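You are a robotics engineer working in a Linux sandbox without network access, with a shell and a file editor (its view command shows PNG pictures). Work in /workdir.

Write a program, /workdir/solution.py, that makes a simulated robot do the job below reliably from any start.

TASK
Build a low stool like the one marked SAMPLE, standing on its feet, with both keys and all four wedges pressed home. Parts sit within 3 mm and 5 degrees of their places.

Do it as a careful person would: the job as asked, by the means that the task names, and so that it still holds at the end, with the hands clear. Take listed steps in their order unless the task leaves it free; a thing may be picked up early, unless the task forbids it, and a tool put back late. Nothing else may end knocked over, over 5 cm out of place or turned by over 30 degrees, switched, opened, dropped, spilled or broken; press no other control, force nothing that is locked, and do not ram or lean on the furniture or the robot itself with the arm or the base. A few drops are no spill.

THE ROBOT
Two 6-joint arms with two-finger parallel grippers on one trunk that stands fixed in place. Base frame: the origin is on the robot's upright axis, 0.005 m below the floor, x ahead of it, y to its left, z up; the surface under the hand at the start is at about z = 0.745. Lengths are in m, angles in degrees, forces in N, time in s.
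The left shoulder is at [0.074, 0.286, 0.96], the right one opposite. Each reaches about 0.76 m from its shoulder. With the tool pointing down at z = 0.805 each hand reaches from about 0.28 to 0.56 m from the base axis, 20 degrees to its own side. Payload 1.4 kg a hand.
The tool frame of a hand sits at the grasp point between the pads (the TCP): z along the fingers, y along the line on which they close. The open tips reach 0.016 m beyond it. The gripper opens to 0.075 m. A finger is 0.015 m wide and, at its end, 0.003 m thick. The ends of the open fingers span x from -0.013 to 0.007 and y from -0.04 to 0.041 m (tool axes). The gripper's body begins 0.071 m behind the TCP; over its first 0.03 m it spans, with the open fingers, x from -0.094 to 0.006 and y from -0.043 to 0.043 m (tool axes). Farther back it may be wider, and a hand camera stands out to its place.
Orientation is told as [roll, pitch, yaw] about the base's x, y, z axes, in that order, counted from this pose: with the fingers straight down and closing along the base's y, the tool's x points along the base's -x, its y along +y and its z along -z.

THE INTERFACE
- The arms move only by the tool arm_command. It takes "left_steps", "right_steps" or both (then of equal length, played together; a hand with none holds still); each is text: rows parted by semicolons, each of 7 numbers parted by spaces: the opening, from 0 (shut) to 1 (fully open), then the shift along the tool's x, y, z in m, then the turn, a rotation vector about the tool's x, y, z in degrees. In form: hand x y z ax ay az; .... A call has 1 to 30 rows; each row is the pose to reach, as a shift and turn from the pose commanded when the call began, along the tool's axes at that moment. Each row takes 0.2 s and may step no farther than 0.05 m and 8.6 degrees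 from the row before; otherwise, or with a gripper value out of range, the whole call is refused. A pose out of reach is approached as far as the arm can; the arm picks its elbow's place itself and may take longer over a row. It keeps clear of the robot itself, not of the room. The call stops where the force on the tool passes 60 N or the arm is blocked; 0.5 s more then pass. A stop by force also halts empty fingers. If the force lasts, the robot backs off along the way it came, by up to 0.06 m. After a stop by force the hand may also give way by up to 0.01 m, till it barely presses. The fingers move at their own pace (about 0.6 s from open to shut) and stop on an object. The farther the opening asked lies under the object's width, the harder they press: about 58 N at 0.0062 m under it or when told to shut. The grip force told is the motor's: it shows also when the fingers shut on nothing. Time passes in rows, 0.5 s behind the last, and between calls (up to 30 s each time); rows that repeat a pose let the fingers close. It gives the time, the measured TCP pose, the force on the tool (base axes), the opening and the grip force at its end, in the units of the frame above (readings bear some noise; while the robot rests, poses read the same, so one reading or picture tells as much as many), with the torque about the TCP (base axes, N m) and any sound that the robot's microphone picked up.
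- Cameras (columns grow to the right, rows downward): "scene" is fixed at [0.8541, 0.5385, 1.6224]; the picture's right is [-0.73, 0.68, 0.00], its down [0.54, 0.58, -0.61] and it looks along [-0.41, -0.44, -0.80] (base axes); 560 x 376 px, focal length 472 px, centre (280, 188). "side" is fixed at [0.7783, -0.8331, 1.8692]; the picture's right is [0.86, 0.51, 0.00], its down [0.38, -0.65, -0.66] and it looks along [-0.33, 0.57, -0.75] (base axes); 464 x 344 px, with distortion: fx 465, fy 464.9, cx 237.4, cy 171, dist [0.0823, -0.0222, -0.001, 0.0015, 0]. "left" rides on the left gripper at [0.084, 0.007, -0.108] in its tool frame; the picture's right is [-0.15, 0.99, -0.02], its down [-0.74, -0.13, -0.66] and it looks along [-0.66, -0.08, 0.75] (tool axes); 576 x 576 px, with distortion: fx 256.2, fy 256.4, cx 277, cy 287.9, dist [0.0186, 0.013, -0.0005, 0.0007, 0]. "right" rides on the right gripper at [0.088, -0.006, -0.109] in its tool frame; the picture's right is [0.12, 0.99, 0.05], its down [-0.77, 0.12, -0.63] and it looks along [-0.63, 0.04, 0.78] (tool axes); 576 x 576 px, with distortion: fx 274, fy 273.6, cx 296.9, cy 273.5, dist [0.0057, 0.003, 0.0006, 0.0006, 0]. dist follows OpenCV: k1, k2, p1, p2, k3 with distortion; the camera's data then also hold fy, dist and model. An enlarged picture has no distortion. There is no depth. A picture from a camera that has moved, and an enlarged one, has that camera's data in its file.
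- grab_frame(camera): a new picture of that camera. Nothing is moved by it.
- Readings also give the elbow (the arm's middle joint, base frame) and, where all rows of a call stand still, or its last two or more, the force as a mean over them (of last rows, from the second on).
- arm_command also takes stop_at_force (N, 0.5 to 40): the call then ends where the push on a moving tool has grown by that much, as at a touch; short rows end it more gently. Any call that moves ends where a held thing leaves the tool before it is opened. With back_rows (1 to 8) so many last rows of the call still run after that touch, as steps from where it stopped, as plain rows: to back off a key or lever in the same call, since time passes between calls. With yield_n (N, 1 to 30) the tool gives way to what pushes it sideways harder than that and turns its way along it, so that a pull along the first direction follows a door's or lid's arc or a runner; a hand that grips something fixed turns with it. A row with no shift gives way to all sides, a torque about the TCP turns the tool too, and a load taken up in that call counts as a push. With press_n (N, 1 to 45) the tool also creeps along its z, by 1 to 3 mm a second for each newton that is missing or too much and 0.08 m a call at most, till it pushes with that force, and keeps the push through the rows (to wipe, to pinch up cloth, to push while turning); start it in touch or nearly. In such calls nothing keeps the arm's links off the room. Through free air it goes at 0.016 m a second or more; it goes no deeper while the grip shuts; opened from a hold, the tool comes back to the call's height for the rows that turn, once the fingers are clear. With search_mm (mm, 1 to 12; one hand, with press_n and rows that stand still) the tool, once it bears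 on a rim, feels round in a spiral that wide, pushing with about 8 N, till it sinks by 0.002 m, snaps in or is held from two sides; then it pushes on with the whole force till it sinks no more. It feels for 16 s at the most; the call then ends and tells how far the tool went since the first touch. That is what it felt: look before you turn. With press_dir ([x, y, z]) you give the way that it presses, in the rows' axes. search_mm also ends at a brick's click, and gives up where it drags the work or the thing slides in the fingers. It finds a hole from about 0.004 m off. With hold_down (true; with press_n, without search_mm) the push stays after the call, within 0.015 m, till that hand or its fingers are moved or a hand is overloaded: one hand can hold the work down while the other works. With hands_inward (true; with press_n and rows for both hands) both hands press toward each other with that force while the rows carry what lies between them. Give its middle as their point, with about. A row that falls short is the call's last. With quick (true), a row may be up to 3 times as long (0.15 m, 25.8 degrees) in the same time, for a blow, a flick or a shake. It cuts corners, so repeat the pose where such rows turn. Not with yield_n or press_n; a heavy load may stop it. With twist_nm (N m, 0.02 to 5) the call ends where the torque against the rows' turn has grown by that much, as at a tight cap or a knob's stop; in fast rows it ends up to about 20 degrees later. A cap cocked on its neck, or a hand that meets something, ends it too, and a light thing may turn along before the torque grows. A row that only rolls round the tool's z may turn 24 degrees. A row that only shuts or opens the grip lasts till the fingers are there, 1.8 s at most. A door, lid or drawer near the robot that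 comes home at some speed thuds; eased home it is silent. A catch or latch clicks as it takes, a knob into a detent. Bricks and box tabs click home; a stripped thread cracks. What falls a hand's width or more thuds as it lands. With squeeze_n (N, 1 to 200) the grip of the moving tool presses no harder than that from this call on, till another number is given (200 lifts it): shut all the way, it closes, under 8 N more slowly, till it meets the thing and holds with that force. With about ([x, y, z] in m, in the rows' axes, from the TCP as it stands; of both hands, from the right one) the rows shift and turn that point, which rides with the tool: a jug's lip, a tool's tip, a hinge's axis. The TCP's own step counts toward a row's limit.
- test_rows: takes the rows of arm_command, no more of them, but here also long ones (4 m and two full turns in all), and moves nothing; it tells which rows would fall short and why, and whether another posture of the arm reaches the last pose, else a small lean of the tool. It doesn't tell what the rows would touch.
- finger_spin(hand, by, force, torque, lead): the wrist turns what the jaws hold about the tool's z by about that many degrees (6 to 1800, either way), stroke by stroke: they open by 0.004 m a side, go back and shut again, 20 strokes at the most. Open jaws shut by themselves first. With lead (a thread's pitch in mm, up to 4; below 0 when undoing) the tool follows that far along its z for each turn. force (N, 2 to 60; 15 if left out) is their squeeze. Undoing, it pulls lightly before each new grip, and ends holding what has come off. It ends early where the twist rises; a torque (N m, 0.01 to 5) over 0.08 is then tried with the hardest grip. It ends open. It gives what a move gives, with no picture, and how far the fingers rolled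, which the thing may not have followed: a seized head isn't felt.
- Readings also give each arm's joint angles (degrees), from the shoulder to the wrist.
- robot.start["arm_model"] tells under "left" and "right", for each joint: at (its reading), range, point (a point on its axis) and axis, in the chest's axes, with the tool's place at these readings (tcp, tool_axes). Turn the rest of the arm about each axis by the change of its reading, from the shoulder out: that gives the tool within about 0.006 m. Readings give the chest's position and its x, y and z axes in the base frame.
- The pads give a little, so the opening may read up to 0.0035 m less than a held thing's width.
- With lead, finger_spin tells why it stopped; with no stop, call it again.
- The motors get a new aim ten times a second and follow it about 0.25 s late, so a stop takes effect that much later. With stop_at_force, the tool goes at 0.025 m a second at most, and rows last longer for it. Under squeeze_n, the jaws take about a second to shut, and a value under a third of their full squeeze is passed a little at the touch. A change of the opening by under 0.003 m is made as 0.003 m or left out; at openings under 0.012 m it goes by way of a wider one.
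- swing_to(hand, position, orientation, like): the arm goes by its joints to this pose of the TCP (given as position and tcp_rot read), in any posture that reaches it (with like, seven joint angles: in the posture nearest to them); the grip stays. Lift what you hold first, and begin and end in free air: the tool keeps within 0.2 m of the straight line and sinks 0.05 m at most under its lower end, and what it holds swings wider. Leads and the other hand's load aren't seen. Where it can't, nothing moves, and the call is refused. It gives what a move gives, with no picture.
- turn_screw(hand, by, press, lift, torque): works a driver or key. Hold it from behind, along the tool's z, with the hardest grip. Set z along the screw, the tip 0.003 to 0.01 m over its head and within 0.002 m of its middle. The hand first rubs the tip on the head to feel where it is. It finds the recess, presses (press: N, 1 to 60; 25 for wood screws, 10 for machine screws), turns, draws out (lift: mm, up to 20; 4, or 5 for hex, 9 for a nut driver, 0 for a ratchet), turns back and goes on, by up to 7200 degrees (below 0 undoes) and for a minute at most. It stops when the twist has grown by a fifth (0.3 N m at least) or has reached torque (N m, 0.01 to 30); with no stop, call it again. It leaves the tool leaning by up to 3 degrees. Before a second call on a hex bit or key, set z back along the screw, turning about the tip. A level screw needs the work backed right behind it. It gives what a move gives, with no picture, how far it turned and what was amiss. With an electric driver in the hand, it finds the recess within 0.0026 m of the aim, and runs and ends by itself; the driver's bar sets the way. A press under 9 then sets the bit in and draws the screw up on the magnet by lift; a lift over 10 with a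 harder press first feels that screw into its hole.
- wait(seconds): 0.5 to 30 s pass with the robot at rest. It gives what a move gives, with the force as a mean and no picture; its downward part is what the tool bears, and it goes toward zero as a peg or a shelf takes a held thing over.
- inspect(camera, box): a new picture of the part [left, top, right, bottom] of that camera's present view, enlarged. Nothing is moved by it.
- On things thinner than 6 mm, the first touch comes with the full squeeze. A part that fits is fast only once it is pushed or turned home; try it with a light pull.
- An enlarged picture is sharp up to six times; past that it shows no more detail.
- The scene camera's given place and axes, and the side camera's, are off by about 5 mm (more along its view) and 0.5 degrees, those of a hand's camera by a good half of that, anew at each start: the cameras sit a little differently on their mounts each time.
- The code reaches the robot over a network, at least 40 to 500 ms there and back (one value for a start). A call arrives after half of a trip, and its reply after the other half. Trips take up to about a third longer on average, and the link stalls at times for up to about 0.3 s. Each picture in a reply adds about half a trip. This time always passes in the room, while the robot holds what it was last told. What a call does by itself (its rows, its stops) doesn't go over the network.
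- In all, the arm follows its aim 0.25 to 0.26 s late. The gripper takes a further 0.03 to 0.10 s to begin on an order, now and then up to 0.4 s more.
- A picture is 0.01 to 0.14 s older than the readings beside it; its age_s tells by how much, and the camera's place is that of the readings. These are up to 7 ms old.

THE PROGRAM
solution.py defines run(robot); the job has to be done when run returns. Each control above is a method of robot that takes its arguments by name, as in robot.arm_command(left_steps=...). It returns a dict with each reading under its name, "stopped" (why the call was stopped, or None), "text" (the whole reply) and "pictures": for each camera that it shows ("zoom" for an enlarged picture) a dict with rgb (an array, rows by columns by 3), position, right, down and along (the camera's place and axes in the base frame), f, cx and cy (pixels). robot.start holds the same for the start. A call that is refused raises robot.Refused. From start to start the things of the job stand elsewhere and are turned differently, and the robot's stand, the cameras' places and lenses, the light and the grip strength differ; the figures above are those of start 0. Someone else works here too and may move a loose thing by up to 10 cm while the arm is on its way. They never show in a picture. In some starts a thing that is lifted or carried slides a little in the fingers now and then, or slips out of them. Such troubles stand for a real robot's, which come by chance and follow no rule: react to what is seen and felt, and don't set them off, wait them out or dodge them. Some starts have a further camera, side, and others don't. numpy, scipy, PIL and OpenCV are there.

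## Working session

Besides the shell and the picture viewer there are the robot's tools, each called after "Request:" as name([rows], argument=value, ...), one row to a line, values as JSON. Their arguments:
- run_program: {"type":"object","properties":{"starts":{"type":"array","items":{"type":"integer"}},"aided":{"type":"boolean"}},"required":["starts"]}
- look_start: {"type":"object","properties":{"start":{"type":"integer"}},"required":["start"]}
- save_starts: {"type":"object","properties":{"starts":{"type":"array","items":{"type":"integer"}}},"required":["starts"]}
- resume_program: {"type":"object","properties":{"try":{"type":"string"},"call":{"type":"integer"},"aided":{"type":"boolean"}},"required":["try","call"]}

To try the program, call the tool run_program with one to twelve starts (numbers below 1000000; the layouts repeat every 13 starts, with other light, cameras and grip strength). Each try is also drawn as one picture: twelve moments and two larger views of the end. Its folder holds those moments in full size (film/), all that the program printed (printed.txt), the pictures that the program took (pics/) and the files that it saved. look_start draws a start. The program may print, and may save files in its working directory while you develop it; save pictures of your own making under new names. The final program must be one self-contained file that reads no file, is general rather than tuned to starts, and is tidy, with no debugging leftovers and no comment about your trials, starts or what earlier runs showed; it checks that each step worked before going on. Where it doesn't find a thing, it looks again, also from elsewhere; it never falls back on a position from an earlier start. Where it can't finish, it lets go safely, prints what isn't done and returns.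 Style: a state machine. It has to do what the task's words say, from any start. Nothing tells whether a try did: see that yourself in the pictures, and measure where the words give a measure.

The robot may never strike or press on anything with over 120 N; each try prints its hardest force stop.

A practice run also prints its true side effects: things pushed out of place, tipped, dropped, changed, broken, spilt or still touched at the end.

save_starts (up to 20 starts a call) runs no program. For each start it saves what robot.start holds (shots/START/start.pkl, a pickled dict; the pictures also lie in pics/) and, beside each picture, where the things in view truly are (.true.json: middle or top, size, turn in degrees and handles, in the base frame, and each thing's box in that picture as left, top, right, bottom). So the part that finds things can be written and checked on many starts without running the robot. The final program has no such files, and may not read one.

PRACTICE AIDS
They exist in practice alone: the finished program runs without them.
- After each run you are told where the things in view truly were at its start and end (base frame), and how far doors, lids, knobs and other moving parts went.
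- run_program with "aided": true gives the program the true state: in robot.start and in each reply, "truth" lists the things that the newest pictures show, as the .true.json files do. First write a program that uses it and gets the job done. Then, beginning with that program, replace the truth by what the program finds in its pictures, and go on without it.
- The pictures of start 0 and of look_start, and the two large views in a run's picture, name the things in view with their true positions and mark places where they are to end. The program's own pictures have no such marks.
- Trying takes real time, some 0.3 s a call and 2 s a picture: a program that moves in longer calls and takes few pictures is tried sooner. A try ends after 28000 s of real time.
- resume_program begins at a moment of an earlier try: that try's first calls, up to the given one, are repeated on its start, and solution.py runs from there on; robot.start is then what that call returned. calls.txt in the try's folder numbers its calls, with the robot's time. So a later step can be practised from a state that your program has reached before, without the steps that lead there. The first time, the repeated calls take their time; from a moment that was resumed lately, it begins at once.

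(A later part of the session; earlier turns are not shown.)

```bash
cd /workdir && cat src/h_plan.py
```

```text
# ----------------------------------------------------------------------------
# Choosing grasps, the building site and places to put parts aside
# ----------------------------------------------------------------------------

PAD = np.array([0.0015, 0.0, 0.010])
SPARE = 66  # how many millimetres the first end is drawn out till the second one stands
MOVE = 2.5  # the cost of putting a part down and taking it up again


def both_ways(*values):
    return sorted({sign * value for value in values for sign in (1, -1)})


# For each kind: the axis on which the fingers close, the width there, and the pads' places with their costs.
PINCHES = {
    "foot": [(0, 42, [((0, y, 7), (y / 45) ** 2) for y in both_ways(0, 20, 40, 60)])],
    "board": [(1, 56, [((x, 0, 7), (x / 45) ** 2) for x in both_ways(0, 25, 50, 75, 120)])],
    "stretcher": [(1, 24, [((x, 0, 20), (x / 60) ** 2) for x in both_ways(0, 25, 50, 70, 125)])],
    "end": [(0, 20, [((0, y, 90), (y / 45) ** 2) for y in both_ways(0, 25, 48)])],
    "key": [(1, 10, [((0, 0, 55), 0.0)]), (0, 16.5, [((0, 0, 57), 1.0)])],
    "wedge": [(0, 19, [((0, 0, 28), 0.0)]), (1, 6.6, [((0, 0, 31), 6.0)])],
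}
TILTS = (-30, -15, 0, 8, 16, 24, 32, 40, 46, 52)

Grasps = collections.namedtuple("Grasps", "T width cost")
Plan = collections.namedtuple("Plan", "arm flip grasp width opening way")


def make_grasps(kind, scale):
    """Tool poses in an upright part's frame, with the widths between the pads and the costs."""
    found, finger = [], finger_shape(1)
    for axis, width, places in PINCHES[kind]:
        for (point, cost), side, tilt in itertools.product(places, (0, 180), TILTS):
            T = tool_pose(np.array(point) * scale / 1000, side + 90 * (axis == 0), tilt) @ pose(-PAD)
            rise = max(0.0025 - apply(T, finger.corners)[:, 2].min(), 0)
            found.append((lifted(T, rise), width * scale / 1000, cost + (tilt / 32) ** 2))
    return Grasps(*map(np.array, zip(*found)))


def make_pokes(kind, scale):
    """Tool poses in a key's or wedge's frame that put the shut fingertips on its head."""
    found = []
    for yaw, tilt, x in itertools.product((0, 90, 180, 270), TILTS, (0, -3, 3)):
        tip = (0.0015 + 0.0055 * np.sign(tilt), 0, 0.016)
        T = tool_pose((x * scale / 1000, 0, SHAPES[kind].high[2] * scale), yaw, tilt) @ pose(np.negative(tip))
        found.append((T, 0.0, (x / 6) ** 2 + (tilt / 32) ** 2))
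    return Grasps(*map(np.array, zip(*found)))


class Slot:
    """A place in the stool, in millimetres, with the offsets along which its part comes."""

    def __init__(self, kind, place, *offsets):
        self.kind, self.place, self.offsets, self.part = kind, np.array(place, float), np.array(offsets, float), None

    def home(self, scale):
        return pose(self.place * scale / 1000)

    def way(self, scale):
        return np.array([pose((self.place + offset) * scale / 1000) for offset in self.offsets])


def make_slots():
    """The stool's places in the order of building."""
    return ([Slot("foot", (x, 0, 0), (0, 0, 40), (0, 0, 0)) for x in (-95, 95)]
            + [Slot("end", (-95, 0, 24), (0, 0, 35), (0, 0, 0)),
               Slot("stretcher", (0, 0, 56), (6, 0, 10), (-SPARE, 0, 0)),
               Slot("end", (95, 0, 24), (0, 0, 35), (-24, 0, 0), (0, 0, 0))]
            + [Slot("key", (x, 0, 57), (0, 0, 46), (0, 0, 27)) for x in (-112, 112)]
            + [Slot("board", (0, y, 134), (0, 0, 32), (0, 0, 0)) for y in (-34, 34)]
            + [Slot("wedge", (x, y, 138), (0, 0, 24), (0, 0, 0)) for x in (-95, 95) for y in (-34, 34)])


def flat_poses(x, y, z, yaw):
    poses = np.tile(np.eye(4), (len(x), 1, 1))
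    poses[:, :3, :3] = Rotation.from_rotvec(np.outer(yaw, Z), degrees=True).as_matrix()
    poses[:, 0, 3], poses[:, 1, 3], poses[:, 2, 3] = x, y, z
    return poses


def patch(low, high):
    """Points that cover a rectangle on the bench."""
    x, y = np.meshgrid(*(np.linspace(a, b, int((b - a) / 0.015) + 2) for a, b in zip(low[:2], high[:2])))
    return np.column_stack([x.ravel(), y.ravel(), np.zeros(x.size)])


def plan_gaps(points, poses, solids):
    """For each pose, how far the points stay from some solids as seen from above."""
    cell, origin = 0.002, WORK_AREA[0] - 0.2
    grid = np.ones(((WORK_AREA[1] + 0.2 - origin) / cell).astype(int)[::-1], np.uint8)
    for shape, size, T in solids:
        corners = (apply(T, shape.corners * size)[:, :2] - origin) / cell
        cv2.fillConvexPoly(grid, cv2.convexHull(corners.round().astype(np.int32)), 0)
    moved = points @ poses[:, :2, :3].transpose(0, 2, 1) + poses[:, None, :2, 3]
    return lookup(cv2.distanceTransform(grid, cv2.DIST_L2, 5), (moved - origin) / cell).min(1) * cell


class Planner:
    def __init__(self, rig, parts, edge):
        self.rig, self.scene, self.parts, self.edge = rig, rig.scene, parts, edge
        self.slots = make_slots()
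        racked = np.mean([part.world()[:3, 3] for part in parts if part.kind not in LOOSE], axis=0)
        self.holder, self.builder = (rig.arms[hand] for hand in (HANDS if racked[1] < 0 else HANDS[::-1]))
        across = [apply(inv(edge) @ T, shape.corners * size)[:, 0] for shape, size, T in rig.things()]
        self.span = np.concatenate(across).min() - 0.03, np.concatenate(across).max() + 0.08
        self.stool = self.scene.add(Node("stool", rig.bench, np.eye(4)), 0, 0)
        self.holding = []
        self._grasps = {}

    @property
    def site(self):
        return self.stool.world()

    def grasps(self, kind):
        key = kind, round(self.scene.scale, 3)
        if key not in self._grasps:
            self._grasps[key] = make_grasps(*key)
        return self._grasps[key]

    def solid(self, kind, T):
        return Solid(SHAPES[kind], self.scene.scale, T)

    def arms_for(self, kind):
        return [self.builder] if kind in ("end", "stretcher") else [self.builder, self.holder]

    # -- grasps --------------------------------------------------------------

    def opening_for(self, arm, start, grasp, width, obstacles):
        """How far to open the fingers to come down freely on a grasp, or None."""
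        path = inverse(arm.hand, np.array([lifted(start @ grasp, h) for h in (0, 0.012, 0.025, 0.045)]))
        for slack in (0.02, 0.012):
            opening = min(width + slack, FULL_OPENING)
            if self.rig.room(arm, path, opening, obstacles, limit=0.003).min() > 0.002:
                return opening
        return None

    def choose(self, kind, start, way, arms, obstacles, wary=()):
        """The easiest plan to take a part, either way round, from a pose along a way; None if there is none.

        The arm stays clear of the obstacles, and well clear of the wary ones."""
        grasps, options = self.grasps(kind), []
        for arm, flip in itertools.product(arms, (np.eye(4), HALF_TURN)):
            poses = np.array([start @ flip, lifted(start @ flip, 0.045), *way])
            strains = strain(arm.hand, poses[:, None] @ grasps.T)
            costs = grasps.cost + strains[:2].max(0) + strains[2:].max(0)
            options += [(costs[g], arm, flip, grasps.T[g], grasps.width[g]) for g in np.flatnonzero(np.isfinite(costs))]
        best = np.inf, None
        for cost, arm, flip, grasp, width in sorted(options, key=lambda option: option[0])[:150]:
            path = inverse(arm.hand, way @ grasp)
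            if cost < best[0] and self.rig.room(arm, path, width + 0.008, obstacles, limit=0.002).min() > 0.001:
                opening = self.opening_for(arm, start @ flip, grasp, width, [*obstacles, *wary, self.solid(kind, start)])
                gap = min(clearances(body, wary, 0.05).min() for body, _ in arm.bodies(path, width + 0.02))
                if opening and gap > 0.012 and cost + 40 * (0.05 - gap) < best[0]:
                    best = cost + 40 * (0.05 - gap), Plan(arm, flip, grasp, width, opening, way)
        return best[1]

    def poke(self, kind, way, obstacles):
        """The easiest plan to press a key or wedge along a way with the shut fingertips, or None."""
        pokes = make_pokes(kind, self.scene.scale)
        options = [(cost, arm, T) for arm in self.rig.arms.values()
                   for cost, T in zip(pokes.cost + strain(arm.hand, way[:, None] @ pokes.T).max(0), pokes.T) if np.isfinite(cost)]
        for _, arm, T in sorted(options, key=lambda option: option[0]):
            if self.rig.room(arm, inverse(arm.hand, way @ T), 0.0, obstacles, limit=0.003).min() > 0.0025:
                return Plan(arm, np.eye(4), T, 0.0, 0.0, way)
        return None

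    def hand_costs(self, arm, grasps, poses, obstacles, slack):
        """The costs of grasps, infinite where the hand alone would touch obstacles at one of a part's poses."""
        costs = grasps.cost.copy()
        for width in np.unique(grasps.width):
            own = np.flatnonzero(grasps.width == width)
            for body, extra in arm.hand_bodies((poses[:, None] @ grasps.T[own]).reshape(-1, 4, 4), width + slack):
                gaps = np.minimum(clearances(body, obstacles, 0.006), heights(body) - self.rig.floor()) - extra
                costs[own[gaps.reshape(len(poses), -1).min(0) < 0.0015]] = np.inf
        return costs

    def taking_costs(self, arm, kind, start, obstacles):
        grasps, poses = self.grasps(kind), np.array([start, lifted(start, 0.02), lifted(start, 0.045)])
        return (self.hand_costs(arm, grasps, poses, obstacles + [self.solid(kind, start)], 0.012)
                + strain(arm.hand, poses[::2, None] @ grasps.T).max(0))

    def twins(self, kind):
        """For each grasp, the one that it becomes when the part is turned by half a turn."""
        T = self.grasps(kind).T
        return np.abs((HALF_TURN @ T)[:, None] - T).sum((2, 3)).argmin(1)

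    # -- the stages of the job, as they should come --------------------------

    def built(self, slot, site):
        """The solids of the stool just before a slot is filled."""
        scale, count = self.scene.scale, self.slots.index(slot)
        drawn = pose(-SPARE * scale / 1000 * X) if count in (3, 4) else np.eye(4)
        return [self.solid(other.kind, site @ (drawn if other.place[0] <= 0 else np.eye(4)) @ other.home(scale))
                for other in self.slots[:count]]

    def supply(self, kind, parts):
        """The parts of a kind in the order of their use, which begins on the holder's side."""
        shoulder = self.holder.links[0].T
        return sorted((part for part in parts if part.kind == kind), key=lambda part: distance(part.world(), shoulder))

    def waiting(self, slot, layout, part=None):
        """The solids around the stool just before a slot is filled, with the parts lying as a layout tells."""
        kinds = {other.kind for other in self.slots[self.slots.index(slot):]}
        return self.rig.things(self.parts) + [self.solid(other.kind, T) for other, T in layout.items()
                                              if other.kind in kinds and other is not part]

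    def hold(self, end, obstacles):
        """A plan for the holder to take the first end where it stands and draw it out."""
        drawn = shifted(end, -SPARE * self.scene.scale / 1000 * self.site[:3, 0])
        return self.choose("end", end, np.array([end, drawn]), [self.holder], obstacles)

    def delivery(self, part, start, slot, layout):
        """A plan that would take a part from a pose into a slot when its turn comes, or None."""
        scale = self.scene.scale
        obstacles = self.waiting(slot, layout, part) + self.built(slot, self.site)
        way = self.site @ slot.way(scale)
        wary = self.holding if slot in self.slots[3:5] else []
        return self.choose(part.kind, start, way, self.arms_for(part.kind), obstacles, wary)

    # -- the site ------------------------------------------------------------

    def zone(self):
        """The rectangle, in the stool's frame, that building needs."""
        return np.array([(-141 - SPARE, -82, 0), (130, 82, 100)]) * self.scene.scale / 1000

    def on_bench(self, points, poses):
        """For each pose, how far the points lie within the bench's known part."""
        local = inv(self.edge) @ poses
        x, y = np.moveaxis(points @ local[:, :2, :3].transpose(0, 2, 1) + local[:, None, :2, 3], 2, 0)
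        return np.minimum.reduce([y, x - self.span[0], self.span[1] - x]).min(1)

    def sites(self, layout):
        """Poses for the stool, the easiest first, judged by the arms' reach."""
        scale, floor = self.scene.scale, self.rig.floor()
        x, y, yaw = (axis.ravel() for axis in np.meshgrid(np.arange(0.2, 0.65, 0.015), np.arange(-0.3, 0.31, 0.015), np.arange(0, 360, 10)))
        sites = flat_poses(x, y, floor, yaw)
        feet = np.vstack([patch(*np.array([(x - 21, -82), (x + 21, 82)]) * scale / 1000) for x in (-95 - SPARE, 95)])
        sites = sites[self.on_bench(feet, sites) > 0]
        fixed = self.rig.things([part for part in self.parts if part.kind in LOOSE])
        room = np.minimum(self.on_bench(feet, sites) + 0.012, plan_gaps(patch(*self.zone()), sites, fixed))
        sites, costs = sites[room > 0.015], 0.05 / room[room > 0.015]

        def reach(arm, tools, own):
            """At each site, the least cost among some sequences of tool poses."""
            usable = np.flatnonzero(np.isfinite(own))
            totals = [(own[usable] + strain(arm.hand, part[:, None, None] @ tools[:, usable]).max(1)).min(1, initial=np.inf)
                      for part in np.array_split(sites, len(sites) // 300 + 1)]
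            return np.concatenate(totals)

        origin = pose(floor * Z)
        for slot in sorted(self.slots, key=lambda slot: -slot.place[2]):
            grasps, way = self.grasps(slot.kind), slot.way(scale)
            tools, kin = way[[0, -1], None] @ grasps.T, self.supply(slot.kind, layout)
            if slot.kind not in LOOSE:
                kin = kin[[other for other in self.slots if other.kind == slot.kind].index(slot):]
            around = {part: T for part, T in layout.items() if part in kin or part.kind != slot.kind}
            options = []
            for arm in self.arms_for(slot.kind):
                placing = self.hand_costs(arm, grasps, origin @ way, self.built(slot, origin), 0.008)
                taking = np.min([self.taking_costs(arm, slot.kind, layout[part], self.waiting(slot, around, part))
                                 for part in (kin if slot.kind in LOOSE else kin[:1])], axis=0)
                taking = np.minimum(taking, taking[self.twins(slot.kind)]) - grasps.cost
                options.append(reach(arm, tools, placing + (np.minimum(taking, MOVE) if slot.kind in LOOSE else taking)))
            costs = costs + np.min(options, axis=0)
            if slot is self.slots[2]:
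                way = np.array([lifted(way[-1], 0.045), shifted(way[-1], -SPARE * scale / 1000 * X)])
                costs += reach(self.holder, way[:, None] @ grasps.T, grasps.cost)
            if slot.kind == "key":
                pokes, way = make_pokes("key", scale), np.array([lifted(slot.home(scale), h) for h in (0.045, 0)])
                own = self.hand_costs(self.builder, pokes, origin @ way, self.built(slot, origin), 0.0)
                costs += np.min([reach(arm, way[:, None] @ pokes.T, own) for arm in self.rig.arms.values()], axis=0)
            sites, costs = sites[np.isfinite(costs)], costs[np.isfinite(costs)]
            if DEBUG>1: print("   ",slot.kind,slot.place,len(sites))
            if not len(sites):
                return []
        for part, T in layout.items():
            if part.kind in ("board", "stretcher"):
                costs += MOVE * (plan_gaps(patch(*self.zone()), sites, [self.solid(part.kind, T)]) < 0.02)
        if DEBUG: print('sites',len(sites),np.sort(costs)[:5])
        return sites[np.argsort(costs)]

    def choose_site(self):
        """Settle on the easiest site at which the whole job can be played through."""
        layout = {part: part.world() for part in self.parts}
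        tried = []
        for site in self.sites(layout):
            if len(tried) < 40 and all(distance(site, T) > 0.025 or angle_between(site, T) > 15 for T in tried):
                tried.append(site)
                self.stool.T = lifted(site, -self.rig.floor())
                if self.rehearse(dict(layout)):
                    return site
        return None

    def rehearse(self, layout):
        scale, racked = self.scene.scale, {part: T for part, T in layout.items() if part.kind not in LOOSE}
        end = self.site @ self.slots[2].home(scale)
        hold = self.hold(end, self.waiting(self.slots[2], racked))
        if hold is None:
            return False
        self.holding = self.holder.solids(inverse(self.holder.hand, hold.way[-1] @ hold.grasp), hold.width)
        for slot in self.slots:
            kin = self.supply(slot.kind, racked)
            if kin:
                part = next((part for part in kin if self.delivery(part, racked[part], slot, racked)), None)
                if DEBUG and not part: print('  no delivery',slot.kind,slot.place)
                if part is None:
                    return False
                del racked[part]
        placed = {}
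        for _ in range(12):
            if len(placed) == 2 and not self.unready(layout):
                return True
            move = self.next_move(layout, placed)
            if move is None:
                if DEBUG: print('  stuck',[p.kind for p in self.unready(layout)],len(placed))
                return False
            part, slot, plan = move
            layout[part] = plan.way[-1]
            if DEBUG: print('  move',part.kind,plan.arm.hand,'slot' if slot else 'aside',plan.way[-1][:2,3].round(2),round(yaw_of(plan.way[-1])),'tilt',round(180-tilt_of(plan.grasp)),'at',apply(plan.grasp,PAD)*1000); getattr(self,'log',[]).append((part,plan.way[-1]))
            if slot:
                placed[part] = slot
        return False

    # -- readying the loose parts --------------------------------------------

    def zone_solid(self):
        return Solid(Shape([box(*(self.zone().T.ravel() * 1000))], creases=False), 1.0, self.site)

    def goals(self, kind):
        return [slot for slot in self.slots if slot.kind == kind and slot.part is None]

    def is_ready(self, part, T, layout):
        """Whether a board or stretcher lying at a pose is off the site and can later be taken from there."""
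        outline = patch(SHAPES[part.kind].low * self.scene.scale, SHAPES[part.kind].high * self.scene.scale)
        return (plan_gaps(outline, T[None], [self.zone_solid()])[0] > 0.012
                and all(self.delivery(part, T, slot, layout) for slot in self.goals(part.kind)))

    def unready(self, layout):
        return [part for part, T in layout.items() if part.kind in ("board", "stretcher") and not self.is_ready(part, T, layout)]

    def next_move(self, layout, placed):
        """The next (part, slot or None, plan) that clears the site or sets a foot on it; None if there is none."""
        for part in sorted(self.unready(layout), key=lambda part: part.kind != "stretcher"):
            plan = self.aside(part, layout, self.goals(part.kind))
            if plan:
                return part, None, plan
        feet = [part for part in layout if part.kind == "foot" and part not in placed]
        slots = [slot for slot in self.slots[:2] if slot not in placed.values()]
        for slot, part in itertools.product(slots, feet):
            way, others = self.site @ slot.way(self.scene.scale), self.waiting(self.slots[0], layout, part)
            if clearances(self.solid("foot", way[-1:]), others, 0.01)[0] > 0.008:
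                plan = self.choose("foot", layout[part], way, self.arms_for("foot"), others)
                if plan:
                    return part, slot, plan
        for part in feet:
            plan = self.aside(part, layout, slots)
            if plan:
                return part, None, plan
        return None

    def aside(self, part, layout, slots):
        """A plan that puts a part where it can later be taken to its slot, or a step nearer to that."""
        scale, kind, random = self.scene.scale, part.kind, np.random.default_rng(2)
        grasps, arms = self.grasps(kind), [self.builder, self.holder]
        others = self.waiting(self.slots[0], layout, part)
        outline = patch(SHAPES[kind].low * scale, SHAPES[kind].high * scale)
        x, y, yaw = random.uniform((0.2, -0.75, 0), (0.7, 0.75, 360), (12000, 3)).T
        spots = flat_poses(x, y, self.rig.floor(), yaw)
        room = np.minimum(plan_gaps(outline, spots, others), self.on_bench(outline, spots) + 0.005)
        spots, room = spots[room > 0.018][:2500], room[room > 0.018][:2500]
        off_site = plan_gaps(outline, spots, [self.zone_solid()])
        crowding = 0.05 / np.minimum(room, 0.08)
        lying = [grasps.cost + strain(arm.hand, lifted(spots, 0.045)[:, None] @ grasps.T) for arm in arms]
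        bring = np.min([(costs + self.taking_costs(arm, kind, layout[part], others)).min(1) for arm, costs in zip(arms, lying)], axis=0)
        onward = []
        for slot in slots:
            way, options = self.site @ slot.way(scale), []
            for arm in self.arms_for(kind):
                placing = self.hand_costs(arm, grasps, way, self.built(slot, self.site) + self.holding * (kind == "stretcher"), 0.008)
                options.append((lying[arms.index(arm)] + placing + strain(arm.hand, way[:, None] @ grasps.T).max(0)).min(1))
            onward.append(np.min(options, axis=0))
        if kind == "foot":
            direct = np.min(onward, axis=0) + crowding
        else:
            direct = np.where(off_site > 0.022, np.max(onward, axis=0) + crowding + 0.05 / np.maximum(off_site, 0.01), np.inf)
        by_relay = crowding + np.min([(costs + (costs + direct[:, None]).min(0)).min(1) for costs in lying], axis=0)
        for final, costs in ((True, bring + direct), (False, bring + by_relay)):
            for index in np.argsort(costs)[:25]:
                spot = spots[index]
                if np.isfinite(costs[index]) and (kind == "foot" or not final or self.is_ready(part, spot, layout)):
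                    plan = self.choose(kind, layout[part], np.array([lifted(spot, 0.04), spot]), arms, others)
                    if plan:
                        return plan
        return None
```

```bash
cd /workdir && cat src/g_find.py src/i_skill.py
```

```text
# ----------------------------------------------------------------------------
# Finding things
# ----------------------------------------------------------------------------

# Where the racks hold their parts, in millimetres from the rack's middle on the bench.
RACKED = {"end rack": [("end", (x, 0, 22)) for x in (-40, 40)],
          "key rack": [("key", (x, 27.5, 4)) for x in (-25, 35)] + [("wedge", (x, -27.5, 8)) for x in (-72, -24, 24, 72)]}
KEY_RACK_PLACE = (15.5, -164, 0)
LOOSE = ("board", "board", "stretcher", "foot", "foot")
# The ways in which a part may lie, upright first.
RESTS = {"foot": [np.eye(3), rot(Y, 90), rot(Y, 180)], "board": [np.eye(3)], "stretcher": [np.eye(3), rot(X, 90)],
         "end": [rot(Y, 90)], "key": [rot(X, 90), rot(Y, 93.6)], "wedge": [rot(X, 94.7)]}
WORK_AREA = np.array([(0.15, -0.8), (1.15, 0.9)])
ON_BENCH = (8, 8, 0.01), (0.01, 0.01, 4)

Outline = collections.namedtuple("Outline", "T inner ring")


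def scattered(points, count):
    """Some of the points, as far apart as they come."""
    chosen, gaps = [0], np.full(len(points), np.inf)
    while len(chosen) < min(count, len(points)):
        gaps = np.minimum(gaps, np.linalg.norm(points - points[chosen[-1]], axis=1))
        chosen.append(int(gaps.argmax()))
    return points[chosen]


def make_outline(shape, scale, rest):
    """How a shape lies over the origin, with points within it and pairs of points of which one is seen beside it."""
    corners = shape.corners @ rest.T * scale
    low, high = corners.min(0), corners.max(0)
    T = pose(-np.r_[(low + high)[:2] / 2, low[2]], rest)
    points = np.random.default_rng(0).uniform(shape.low, shape.high, (6000, 3))
    inner = apply(T, scattered(points[shape.gap(points) < -min(0.003, shape.radius / 20)], 60) * scale)
    x, y = (high - low)[:2] / 2 + min(0.008, shape.radius / 5)
    border = np.vstack([np.linspace(a, b, 40) for a, b in itertools.pairwise([(x, y), (-x, y), (-x, -y), (x, -y), (x, y)])])
    ring = scattered(border, 32)
    return Outline(T, inner, np.array([np.column_stack([ring, np.full(len(ring), z)]) for z in (0, (high - low)[2])]))


class Finder:
    """Finds things by their outline in wood colour, then tests each find by its edges."""

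    def __init__(self, rig):
        self.rig, self.scene = rig, rig.scene
        self.sample = self._add("sample", rig.bench)
        self.end_rack, self.key_rack = (self._add(kind, rig.bench) for kind in RACKED)
        self.parts = [self._add(kind, rig.bench) for kind in LOOSE]
        for rack in (self.end_rack, self.key_rack):
            self.parts += [self._add(kind, rack, place) for kind, place in RACKED[rack.kind]]

    def _add(self, kind, parent, place=(0, 0, 0)):
        T = pose(np.array(place) * self.scene.scale / 1000)
        return self.scene.add(Node(kind, parent, T, None, "rack" if kind in RACKED else "wood"), (1.5, 1.5, 0.5), 1)

    def show(self, root, present):
        for node in self.scene.family(root):
            node.shape = SHAPES[node.kind] if present else None

    def guesses(self, node, view, timber, area, upright):
        """First poses for a thing on the bench, as (score, pose)."""
        scale = self.scene.scale
        if node is self.key_rack:
            beside = pose(np.array(KEY_RACK_PLACE) * scale / 1000)
            return [(1.0, self.end_rack.T @ flip @ beside) for flip in (np.eye(4), HALF_TURN) if self.end_rack.shape]
        shape = SHAPES["racked ends" if node is self.end_rack else node.kind]
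        rests = [np.eye(3)] if upright else RESTS[node.kind]
        return [guess for rest in rests for guess in self.sweep(view, timber, make_outline(shape, scale, rest), area,
                                                               180 if upright or node.kind in LOOSE else 360)]

    def trial(self, view, node, T):
        """How well a thing fits a view from a first pose on, and the scene's poses with it."""
        scene = self.scene
        before, cov = scene.snapshot(), scene.cov.copy()
        scene.reset(node, self.rig.bench, T, *ON_BENCH, np.eye(4))
        self.show(node, True)
        report = scene.fit([view])
        shares, weights = np.array([report.get(member, (0, 0)) for member in scene.family(node)]).T
        after = scene.snapshot()
        self.show(node, False)
        scene.restore(before)
        scene.cov = cov
        return shares @ np.sqrt(weights) / (np.sqrt(weights).sum() + 1), after

    def find(self, nodes, view, area=WORK_AREA, upright=True):
        """Look for things in a view, the best fit first, and pose those that are found."""
        while True:
            missing = {node.kind: node for node in nodes if node.shape is None}
            timber = self.timber(view)
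            guesses = [(*guess, node) for node in missing.values() for guess in self.guesses(node, view, timber, area, upright)]
            best = (0.5, None, None)
            for _, T, node in sorted(guesses, key=lambda guess: -guess[0])[:6]:
                best = max(best, (*self.trial(view, node, T), node), key=lambda option: option[0])
                if DEBUG>1: print('   ',node.kind,round(_,2),T[:2,3].round(3),round(yaw_of(T)),'best',round(best[0],2))
                if best[0] > 0.7:
                    break
            _, poses, node = best
            if node is None:
                return
            self.scene.restore(poses)
            self.scene.reset(node, self.rig.bench, node.T, (4, 4, 0.01), (0.01, 0.01, 2), np.eye(4))
            self.show(node, True)

    def near_edge(self, views):
        """The bench's edge toward the robot, as a pose on it whose y axis points inward. The racks stand square to it."""
        frame = self.key_rack.world() @ pose(SHAPES["key rack"].low * self.scene.scale * Y)
        along, inward = np.meshgrid(np.arange(-0.8, 0.1, 0.01), np.arange(0, -0.13, -0.002))
        points = apply(frame, np.dstack([along, inward, 0 * along]))
        steps = []
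        for view in views:
            pixels = view.project(apply(inv(view.camera.world()), points))
            free = view.inside(pixels, 8) & (self.scene.cast(view, pixels.reshape(-1, 2))[1] < 0).reshape(along.shape)
            colour = cv2.blur(lookup(view.colour, pixels), (1, 5))[:, free.all(0)] if free.all(0).any() else None
            if colour is not None:
                steps.append(np.linalg.norm(colour[6:] - colour[:-6], axis=2) / (colour[3:-3, :, 0] + 30))
        if not steps:
            return frame
        profile = np.minimum(np.hstack(steps), 0.3).mean(1)
        if DEBUG>1: print((profile*100).round().astype(int))
        first = np.flatnonzero(profile > 0.85 * profile.max())[0]
        return frame @ pose(inward[first + 3, 0] * Y) if profile.max() > 1.5 * np.median(profile) else frame

    def timber(self, view):
        """A picture that is 1 on wood, -1 off it and 0 where a known thing is in the way."""
        known = np.zeros(view.rgb.shape[:2], np.uint8)
        back = inv(view.camera.world())
        for node in self.scene.nodes:
            for piece in node.shape.pieces if node.shape else ():
                points = apply(back @ node.world(), piece * self.scene.size_of(node))
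                if points[:, 2].min() > 0.02:
                    cv2.fillConvexPoly(known, cv2.convexHull(view.project(points).round().astype(np.int32)), 1)
        known = cv2.dilate(known, np.ones((3, 3), np.uint8)) | (view.rgb.max(2) == 0)
        bench = view.project(apply(back, self._grid(WORK_AREA, 0.01)))
        column, row = bench[view.inside(bench)].astype(int).T
        levels = view.wood[row, column][known[row, column] == 0]
        level = np.percentile(levels, 35) if len(levels) else np.inf
        result = np.clip((cv2.GaussianBlur(view.wood, (0, 0), 1.0) - level - 0.42) / 0.2, -1, 1) * (1 - known)
        result[[0, -1], :] = result[:, [0, -1]] = 0
        return result.astype(np.float32)

    def _grid(self, area, step):
        x, y = np.meshgrid(*(np.arange(low, high, step) for low, high in area.T))
        return np.column_stack([x.ravel(), y.ravel(), np.full(x.size, self.rig.floor())])

    def sweep(self, view, timber, outline, area, turn):
        """The likeliest poses on the bench for an outline, as (score, pose)."""
        back = inv(view.camera.world()).astype(np.float32)

        def shade(spots, points):
            local = apply(back, spots).astype(np.float32)[:, None] + (points @ back[:3, :3].T).astype(np.float32)
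            return lookup(timber, view.project(local))

        def rate(spots, yaw):
            R = rot(Z, yaw)
            inner = shade(spots, outline.inner @ R.T)
            ring = np.minimum(*(shade(spots, level @ R.T) for level in outline.ring))
            return sum(values.sum(1) / (np.abs(values).sum(1) + 0.25 * values.shape[1]) for values in (inner, -ring)) / 1.6

        step = np.clip(np.ptp(outline.inner[:, :2], axis=0).min() / 3, 0.004, 0.012)
        spots = self._grid(area, step)
        core = outline.inner[np.argsort(np.linalg.norm(outline.inner[:, :2], axis=1))[:30:4]]
        spots = spots[shade(spots, core).max(1) > 0.5]
        if not len(spots):
            return []
        yaws = np.arange(0, turn, np.clip(np.degrees(1.3 * step / np.abs(outline.inner[:, :2]).max()), 4, 12))
        scores = np.array([rate(spots, yaw) for yaw in yaws])
        found = []
        while len(found) < 3 and scores.max() > 0.3:
            turn_index, spot = np.unravel_index(scores.argmax(), scores.shape)
            found.append((scores.max(), flat_pose(*spots[spot] - self.rig.floor() * Z, yaws[turn_index]) @ outline.T))
            near = np.linalg.norm(spots - spots[spot], axis=1) < 3.5 * step
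            scores[np.ix_(np.abs(wrap(yaws - yaws[turn_index], turn)) < 20, near)] = -1
        return found


# ----------------------------------------------------------------------------
# Handling parts
# ----------------------------------------------------------------------------

WORLD = np.eye(4)
HOVER = 0.045


class Hands:
    """Taking, carrying and releasing parts, with a look before and after each."""

    def __init__(self, rig):
        self.rig, self.scene = rig, rig.scene
        self.towed = {}

    def mm(self, x, y, z):
        """A shift in the stool's millimetres."""
        return pose(np.array([x, y, z]) * self.scene.scale / 1000)

    def middle(self, node):
        return apply(node.world(), node.shape.middle * self.scene.scale)

    # -- looking -------------------------------------------------------------

    def unsettle(self, node, millimetres):
        """Allow that a thing has slid in the fingers, or on what it stands on."""
        holder = next((arm for arm in self.rig.arms.values() if arm.load is node), None)
        if holder:
            self.scene.loosen(node, millimetres * np.array([1, 0.05, 1]), millimetres * np.array([0.1, 1.4, 0.1]), holder.tool.T)
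        else:
            self.scene.loosen(node, millimetres * np.array([1, 1, 0]), millimetres * np.array([0, 0, 0.5]), WORLD)

    def follow(self):
        """A foot goes where the end that stands in it goes."""
        for foot, end in self.towed.items():
            T = end.world()
            self.scene.reset(foot, self.rig.bench, flat_pose(*T[:2, 3], 0, yaw_of(T)), (1, 1, 0), (0, 0, 1))

    def shove(self, node):
        """Allow that a thing, with all that it is built into, has been shifted well."""
        root = next(link for link in node.chain() if link.parent.parent is None)
        self.unsettle(root, 6)
        if root is not node:
            self.scene.loosen(node, 1.5, 1.5)

    def watch(self, arms, subjects=(), point=None, span=0.15):
        """Look with some hands, and closely round a point with all cameras; the subjects must show where expected."""
        rig = self.rig
        views = [rig.picture(arm.hand) for arm in arms]
        if point is not None:
            views += [rig.picture(name, point, span) for name, camera in rig.cameras.items()
                      if distance(camera.world(), pose(point)) > 1.1 * span and rig.sees(name, point, span)]
        self.follow()
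        report = rig.fit(views, subjects, self.shove)
        if DEBUG: DEBUG.looked(self, views, report, subjects)
        for node in subjects:
            share, weight = report.get(node, (1, 0))
            if (share * weight + 3) / (weight + 3) < 0.5:
                raise Setback("the %s isn't where it should be" % node.kind)
        return report

    def examine(self, arm, part, subjects=()):
        """Look at a part with one hand; at a small one also closely."""
        small = part.shape.radius < 0.05
        return self.watch([arm], [part, *subjects], self.middle(part) if small else None, 0.1)

    # -- moving --------------------------------------------------------------

    def rest(self, arm, turn=45):
        """Put an empty hand up and aside, looking toward the middle of the bench."""
        side = 1 if arm.hand == "left" else -1
        T = tool_pose((0.29, 0.34 * side, 1.02), -turn * side, 15)
        if distance(arm.tool.T, T) > 0.04 or angle_between(arm.tool.T, T) > 10:
            self.rig.travel(arm, T)

    def make_room(self, arm):
        for other in self.rig.arms.values():
            if other is not arm and other.load is None:
                self.rest(other)

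    @staticmethod
    def tool_for(arm, T):
        """The tool's pose that gives its load a pose."""
        return T @ inv(arm.load.T)

    def bring(self, arm, *poses, step=0.012, forces=()):
        """Take a load straight through some poses, its origin exerting a force at each."""
        leads = [arm.yielding(force, T[:3, 3]) for force, T in zip(forces, poses)]
        self.rig.glide(arm, *[self.tool_for(arm, T) for T in poses], step=step, leads=leads)

    def carry(self, arm, T, subjects=()):
        """Take a load through free air to a pose, and see how it sits in the fingers there."""
        self.rig.travel(arm, self.tool_for(arm, T))
        self.unsettle(arm.load, 0.4)
        self.examine(arm, arm.load, subjects)

    def line_up(self, arm, goal, subjects, mouths, helpers=()):
        """Bring a load before the mouths of its joints, as closely as looking again allows; the goal is a function."""
        mouths = np.atleast_2d(mouths)
        self.bring(arm, goal())
        self.unsettle(arm.load, 0.3)
        self.watch([arm, *helpers], [arm.load, *subjects], mouths.mean(0), 0.12 + np.ptp(mouths, axis=0).max())
        self.rig.settle(arm, self.tool_for(arm, goal()), 0.0014, mouths)

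    # -- taking and releasing ------------------------------------------------

    def take(self, part, plan):
        """Come down on a part and shut the fingers on it."""
        rig, arm = self.rig, plan.arm

        def target(height):
            return lifted(part.world() @ plan.flip @ plan.grasp, height)

        self.make_room(arm)
        arm.grip = plan.opening / FULL_OPENING
        rig.travel(arm, target(HOVER))
        if part.parent is rig.bench:
            self.unsettle(part, 5)
        if part not in self.watch([arm], [part]):
            raise Setback("the %s is out of sight" % part.kind)
        rig.glide(arm, target(0.014))
        self.watch([arm], [part])
        arm.trim(0.5)
        rig.glide(arm, target(0), step=0.006)
        rig.settle(arm, target(0), 0.002, tries=3)
        rig.set_grip(arm, 0, 5)
        if abs(arm.width + 0.0007 - plan.width) > 0.0025:
            rig.set_grip(arm, plan.opening)
            raise Setback("the fingers didn't shut squarely on the %s" % part.kind)
        self.attach(arm, part, inv(arm.tool.T) @ part.world() @ plan.flip, plan.width)

    def attach(self, arm, part, T, width):
        """The pads square and centre the part that they hold."""
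        axis = np.abs(T[1, :3]).argmax()
        R = turned(np.cross(T[:3, axis] * np.sign(T[1, axis]), Y)) @ T[:3, :3]
        pinched = apply(inv(T), PAD) * (1 - np.eye(3)[axis])
        self.scene.reset(part, arm.tool, pose(PAD - R @ pinched, R), (1.2, 0.5, 1.2), (0.4, 2, 0.4), arm.tool.T)
        arm.load, arm.gripped = part, width
        arm.locate(arm.q)

    def fetch(self, part, plan):
        """Take a part and lift it clear."""
        self.take(part, plan)
        self.rig.glide(plan.arm, lifted(plan.arm.tool.T, HOVER))
        plan.arm.trim(0.7)
        self.examine(plan.arm, part)

    def release(self, arm, parent, T, millimetres, degrees, slack=0.014):
        """Open the fingers; the part is then expected at a pose against a new parent."""
        part = arm.load
        self.rig.set_grip(arm, arm.gripped + slack)
        arm.load = None
        self.scene.reset(part, parent, T, millimetres, degrees)
        arm.locate(arm.q)

    def withdraw(self, arm, height=HOVER):
        """Raise an empty hand, on a slant where that gives it more room."""
        rig, T = self.rig, arm.tool.T
        obstacles = rig.things() + rig.partner(arm)

        def goal(slant):
            return shifted(T, height * (Z + slant * np.cross(T[:3, 1], Z)))

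        def merit(slant):
            path = straight(arm.hand, T, goal(slant), height / 6)
            gaps = [-1] if path is None else rig.room(arm, path, arm.width, obstacles)
            return min(gaps) + np.mean(gaps) - 0.002 * abs(slant)

        rig.glide(arm, goal(max((0, -0.4, 0.4, -0.9, 0.9), key=merit)))
        arm.trim(0.7)

    def put_down(self, arm, T):
        """Set a load on the bench and let go."""
        rig, part = self.rig, arm.load
        level = lifted(T, -heights(self.scene.solid(part, T[None]))[0])
        self.carry(arm, lifted(rig.bench.T @ level, 0.04))
        self.bring(arm, lifted(rig.bench.T @ level, 0.006))
        rig.settle(arm, self.tool_for(arm, lifted(rig.bench.T @ level, 0.006)), 0.002, tries=3)
        self.bring(arm, lifted(rig.bench.T @ level, -0.002), step=0.004)
        self.release(arm, rig.bench, level, 0.01, 0.01)
        self.unsettle(part, 3)
        self.withdraw(arm)
        self.watch([arm], [part])
```

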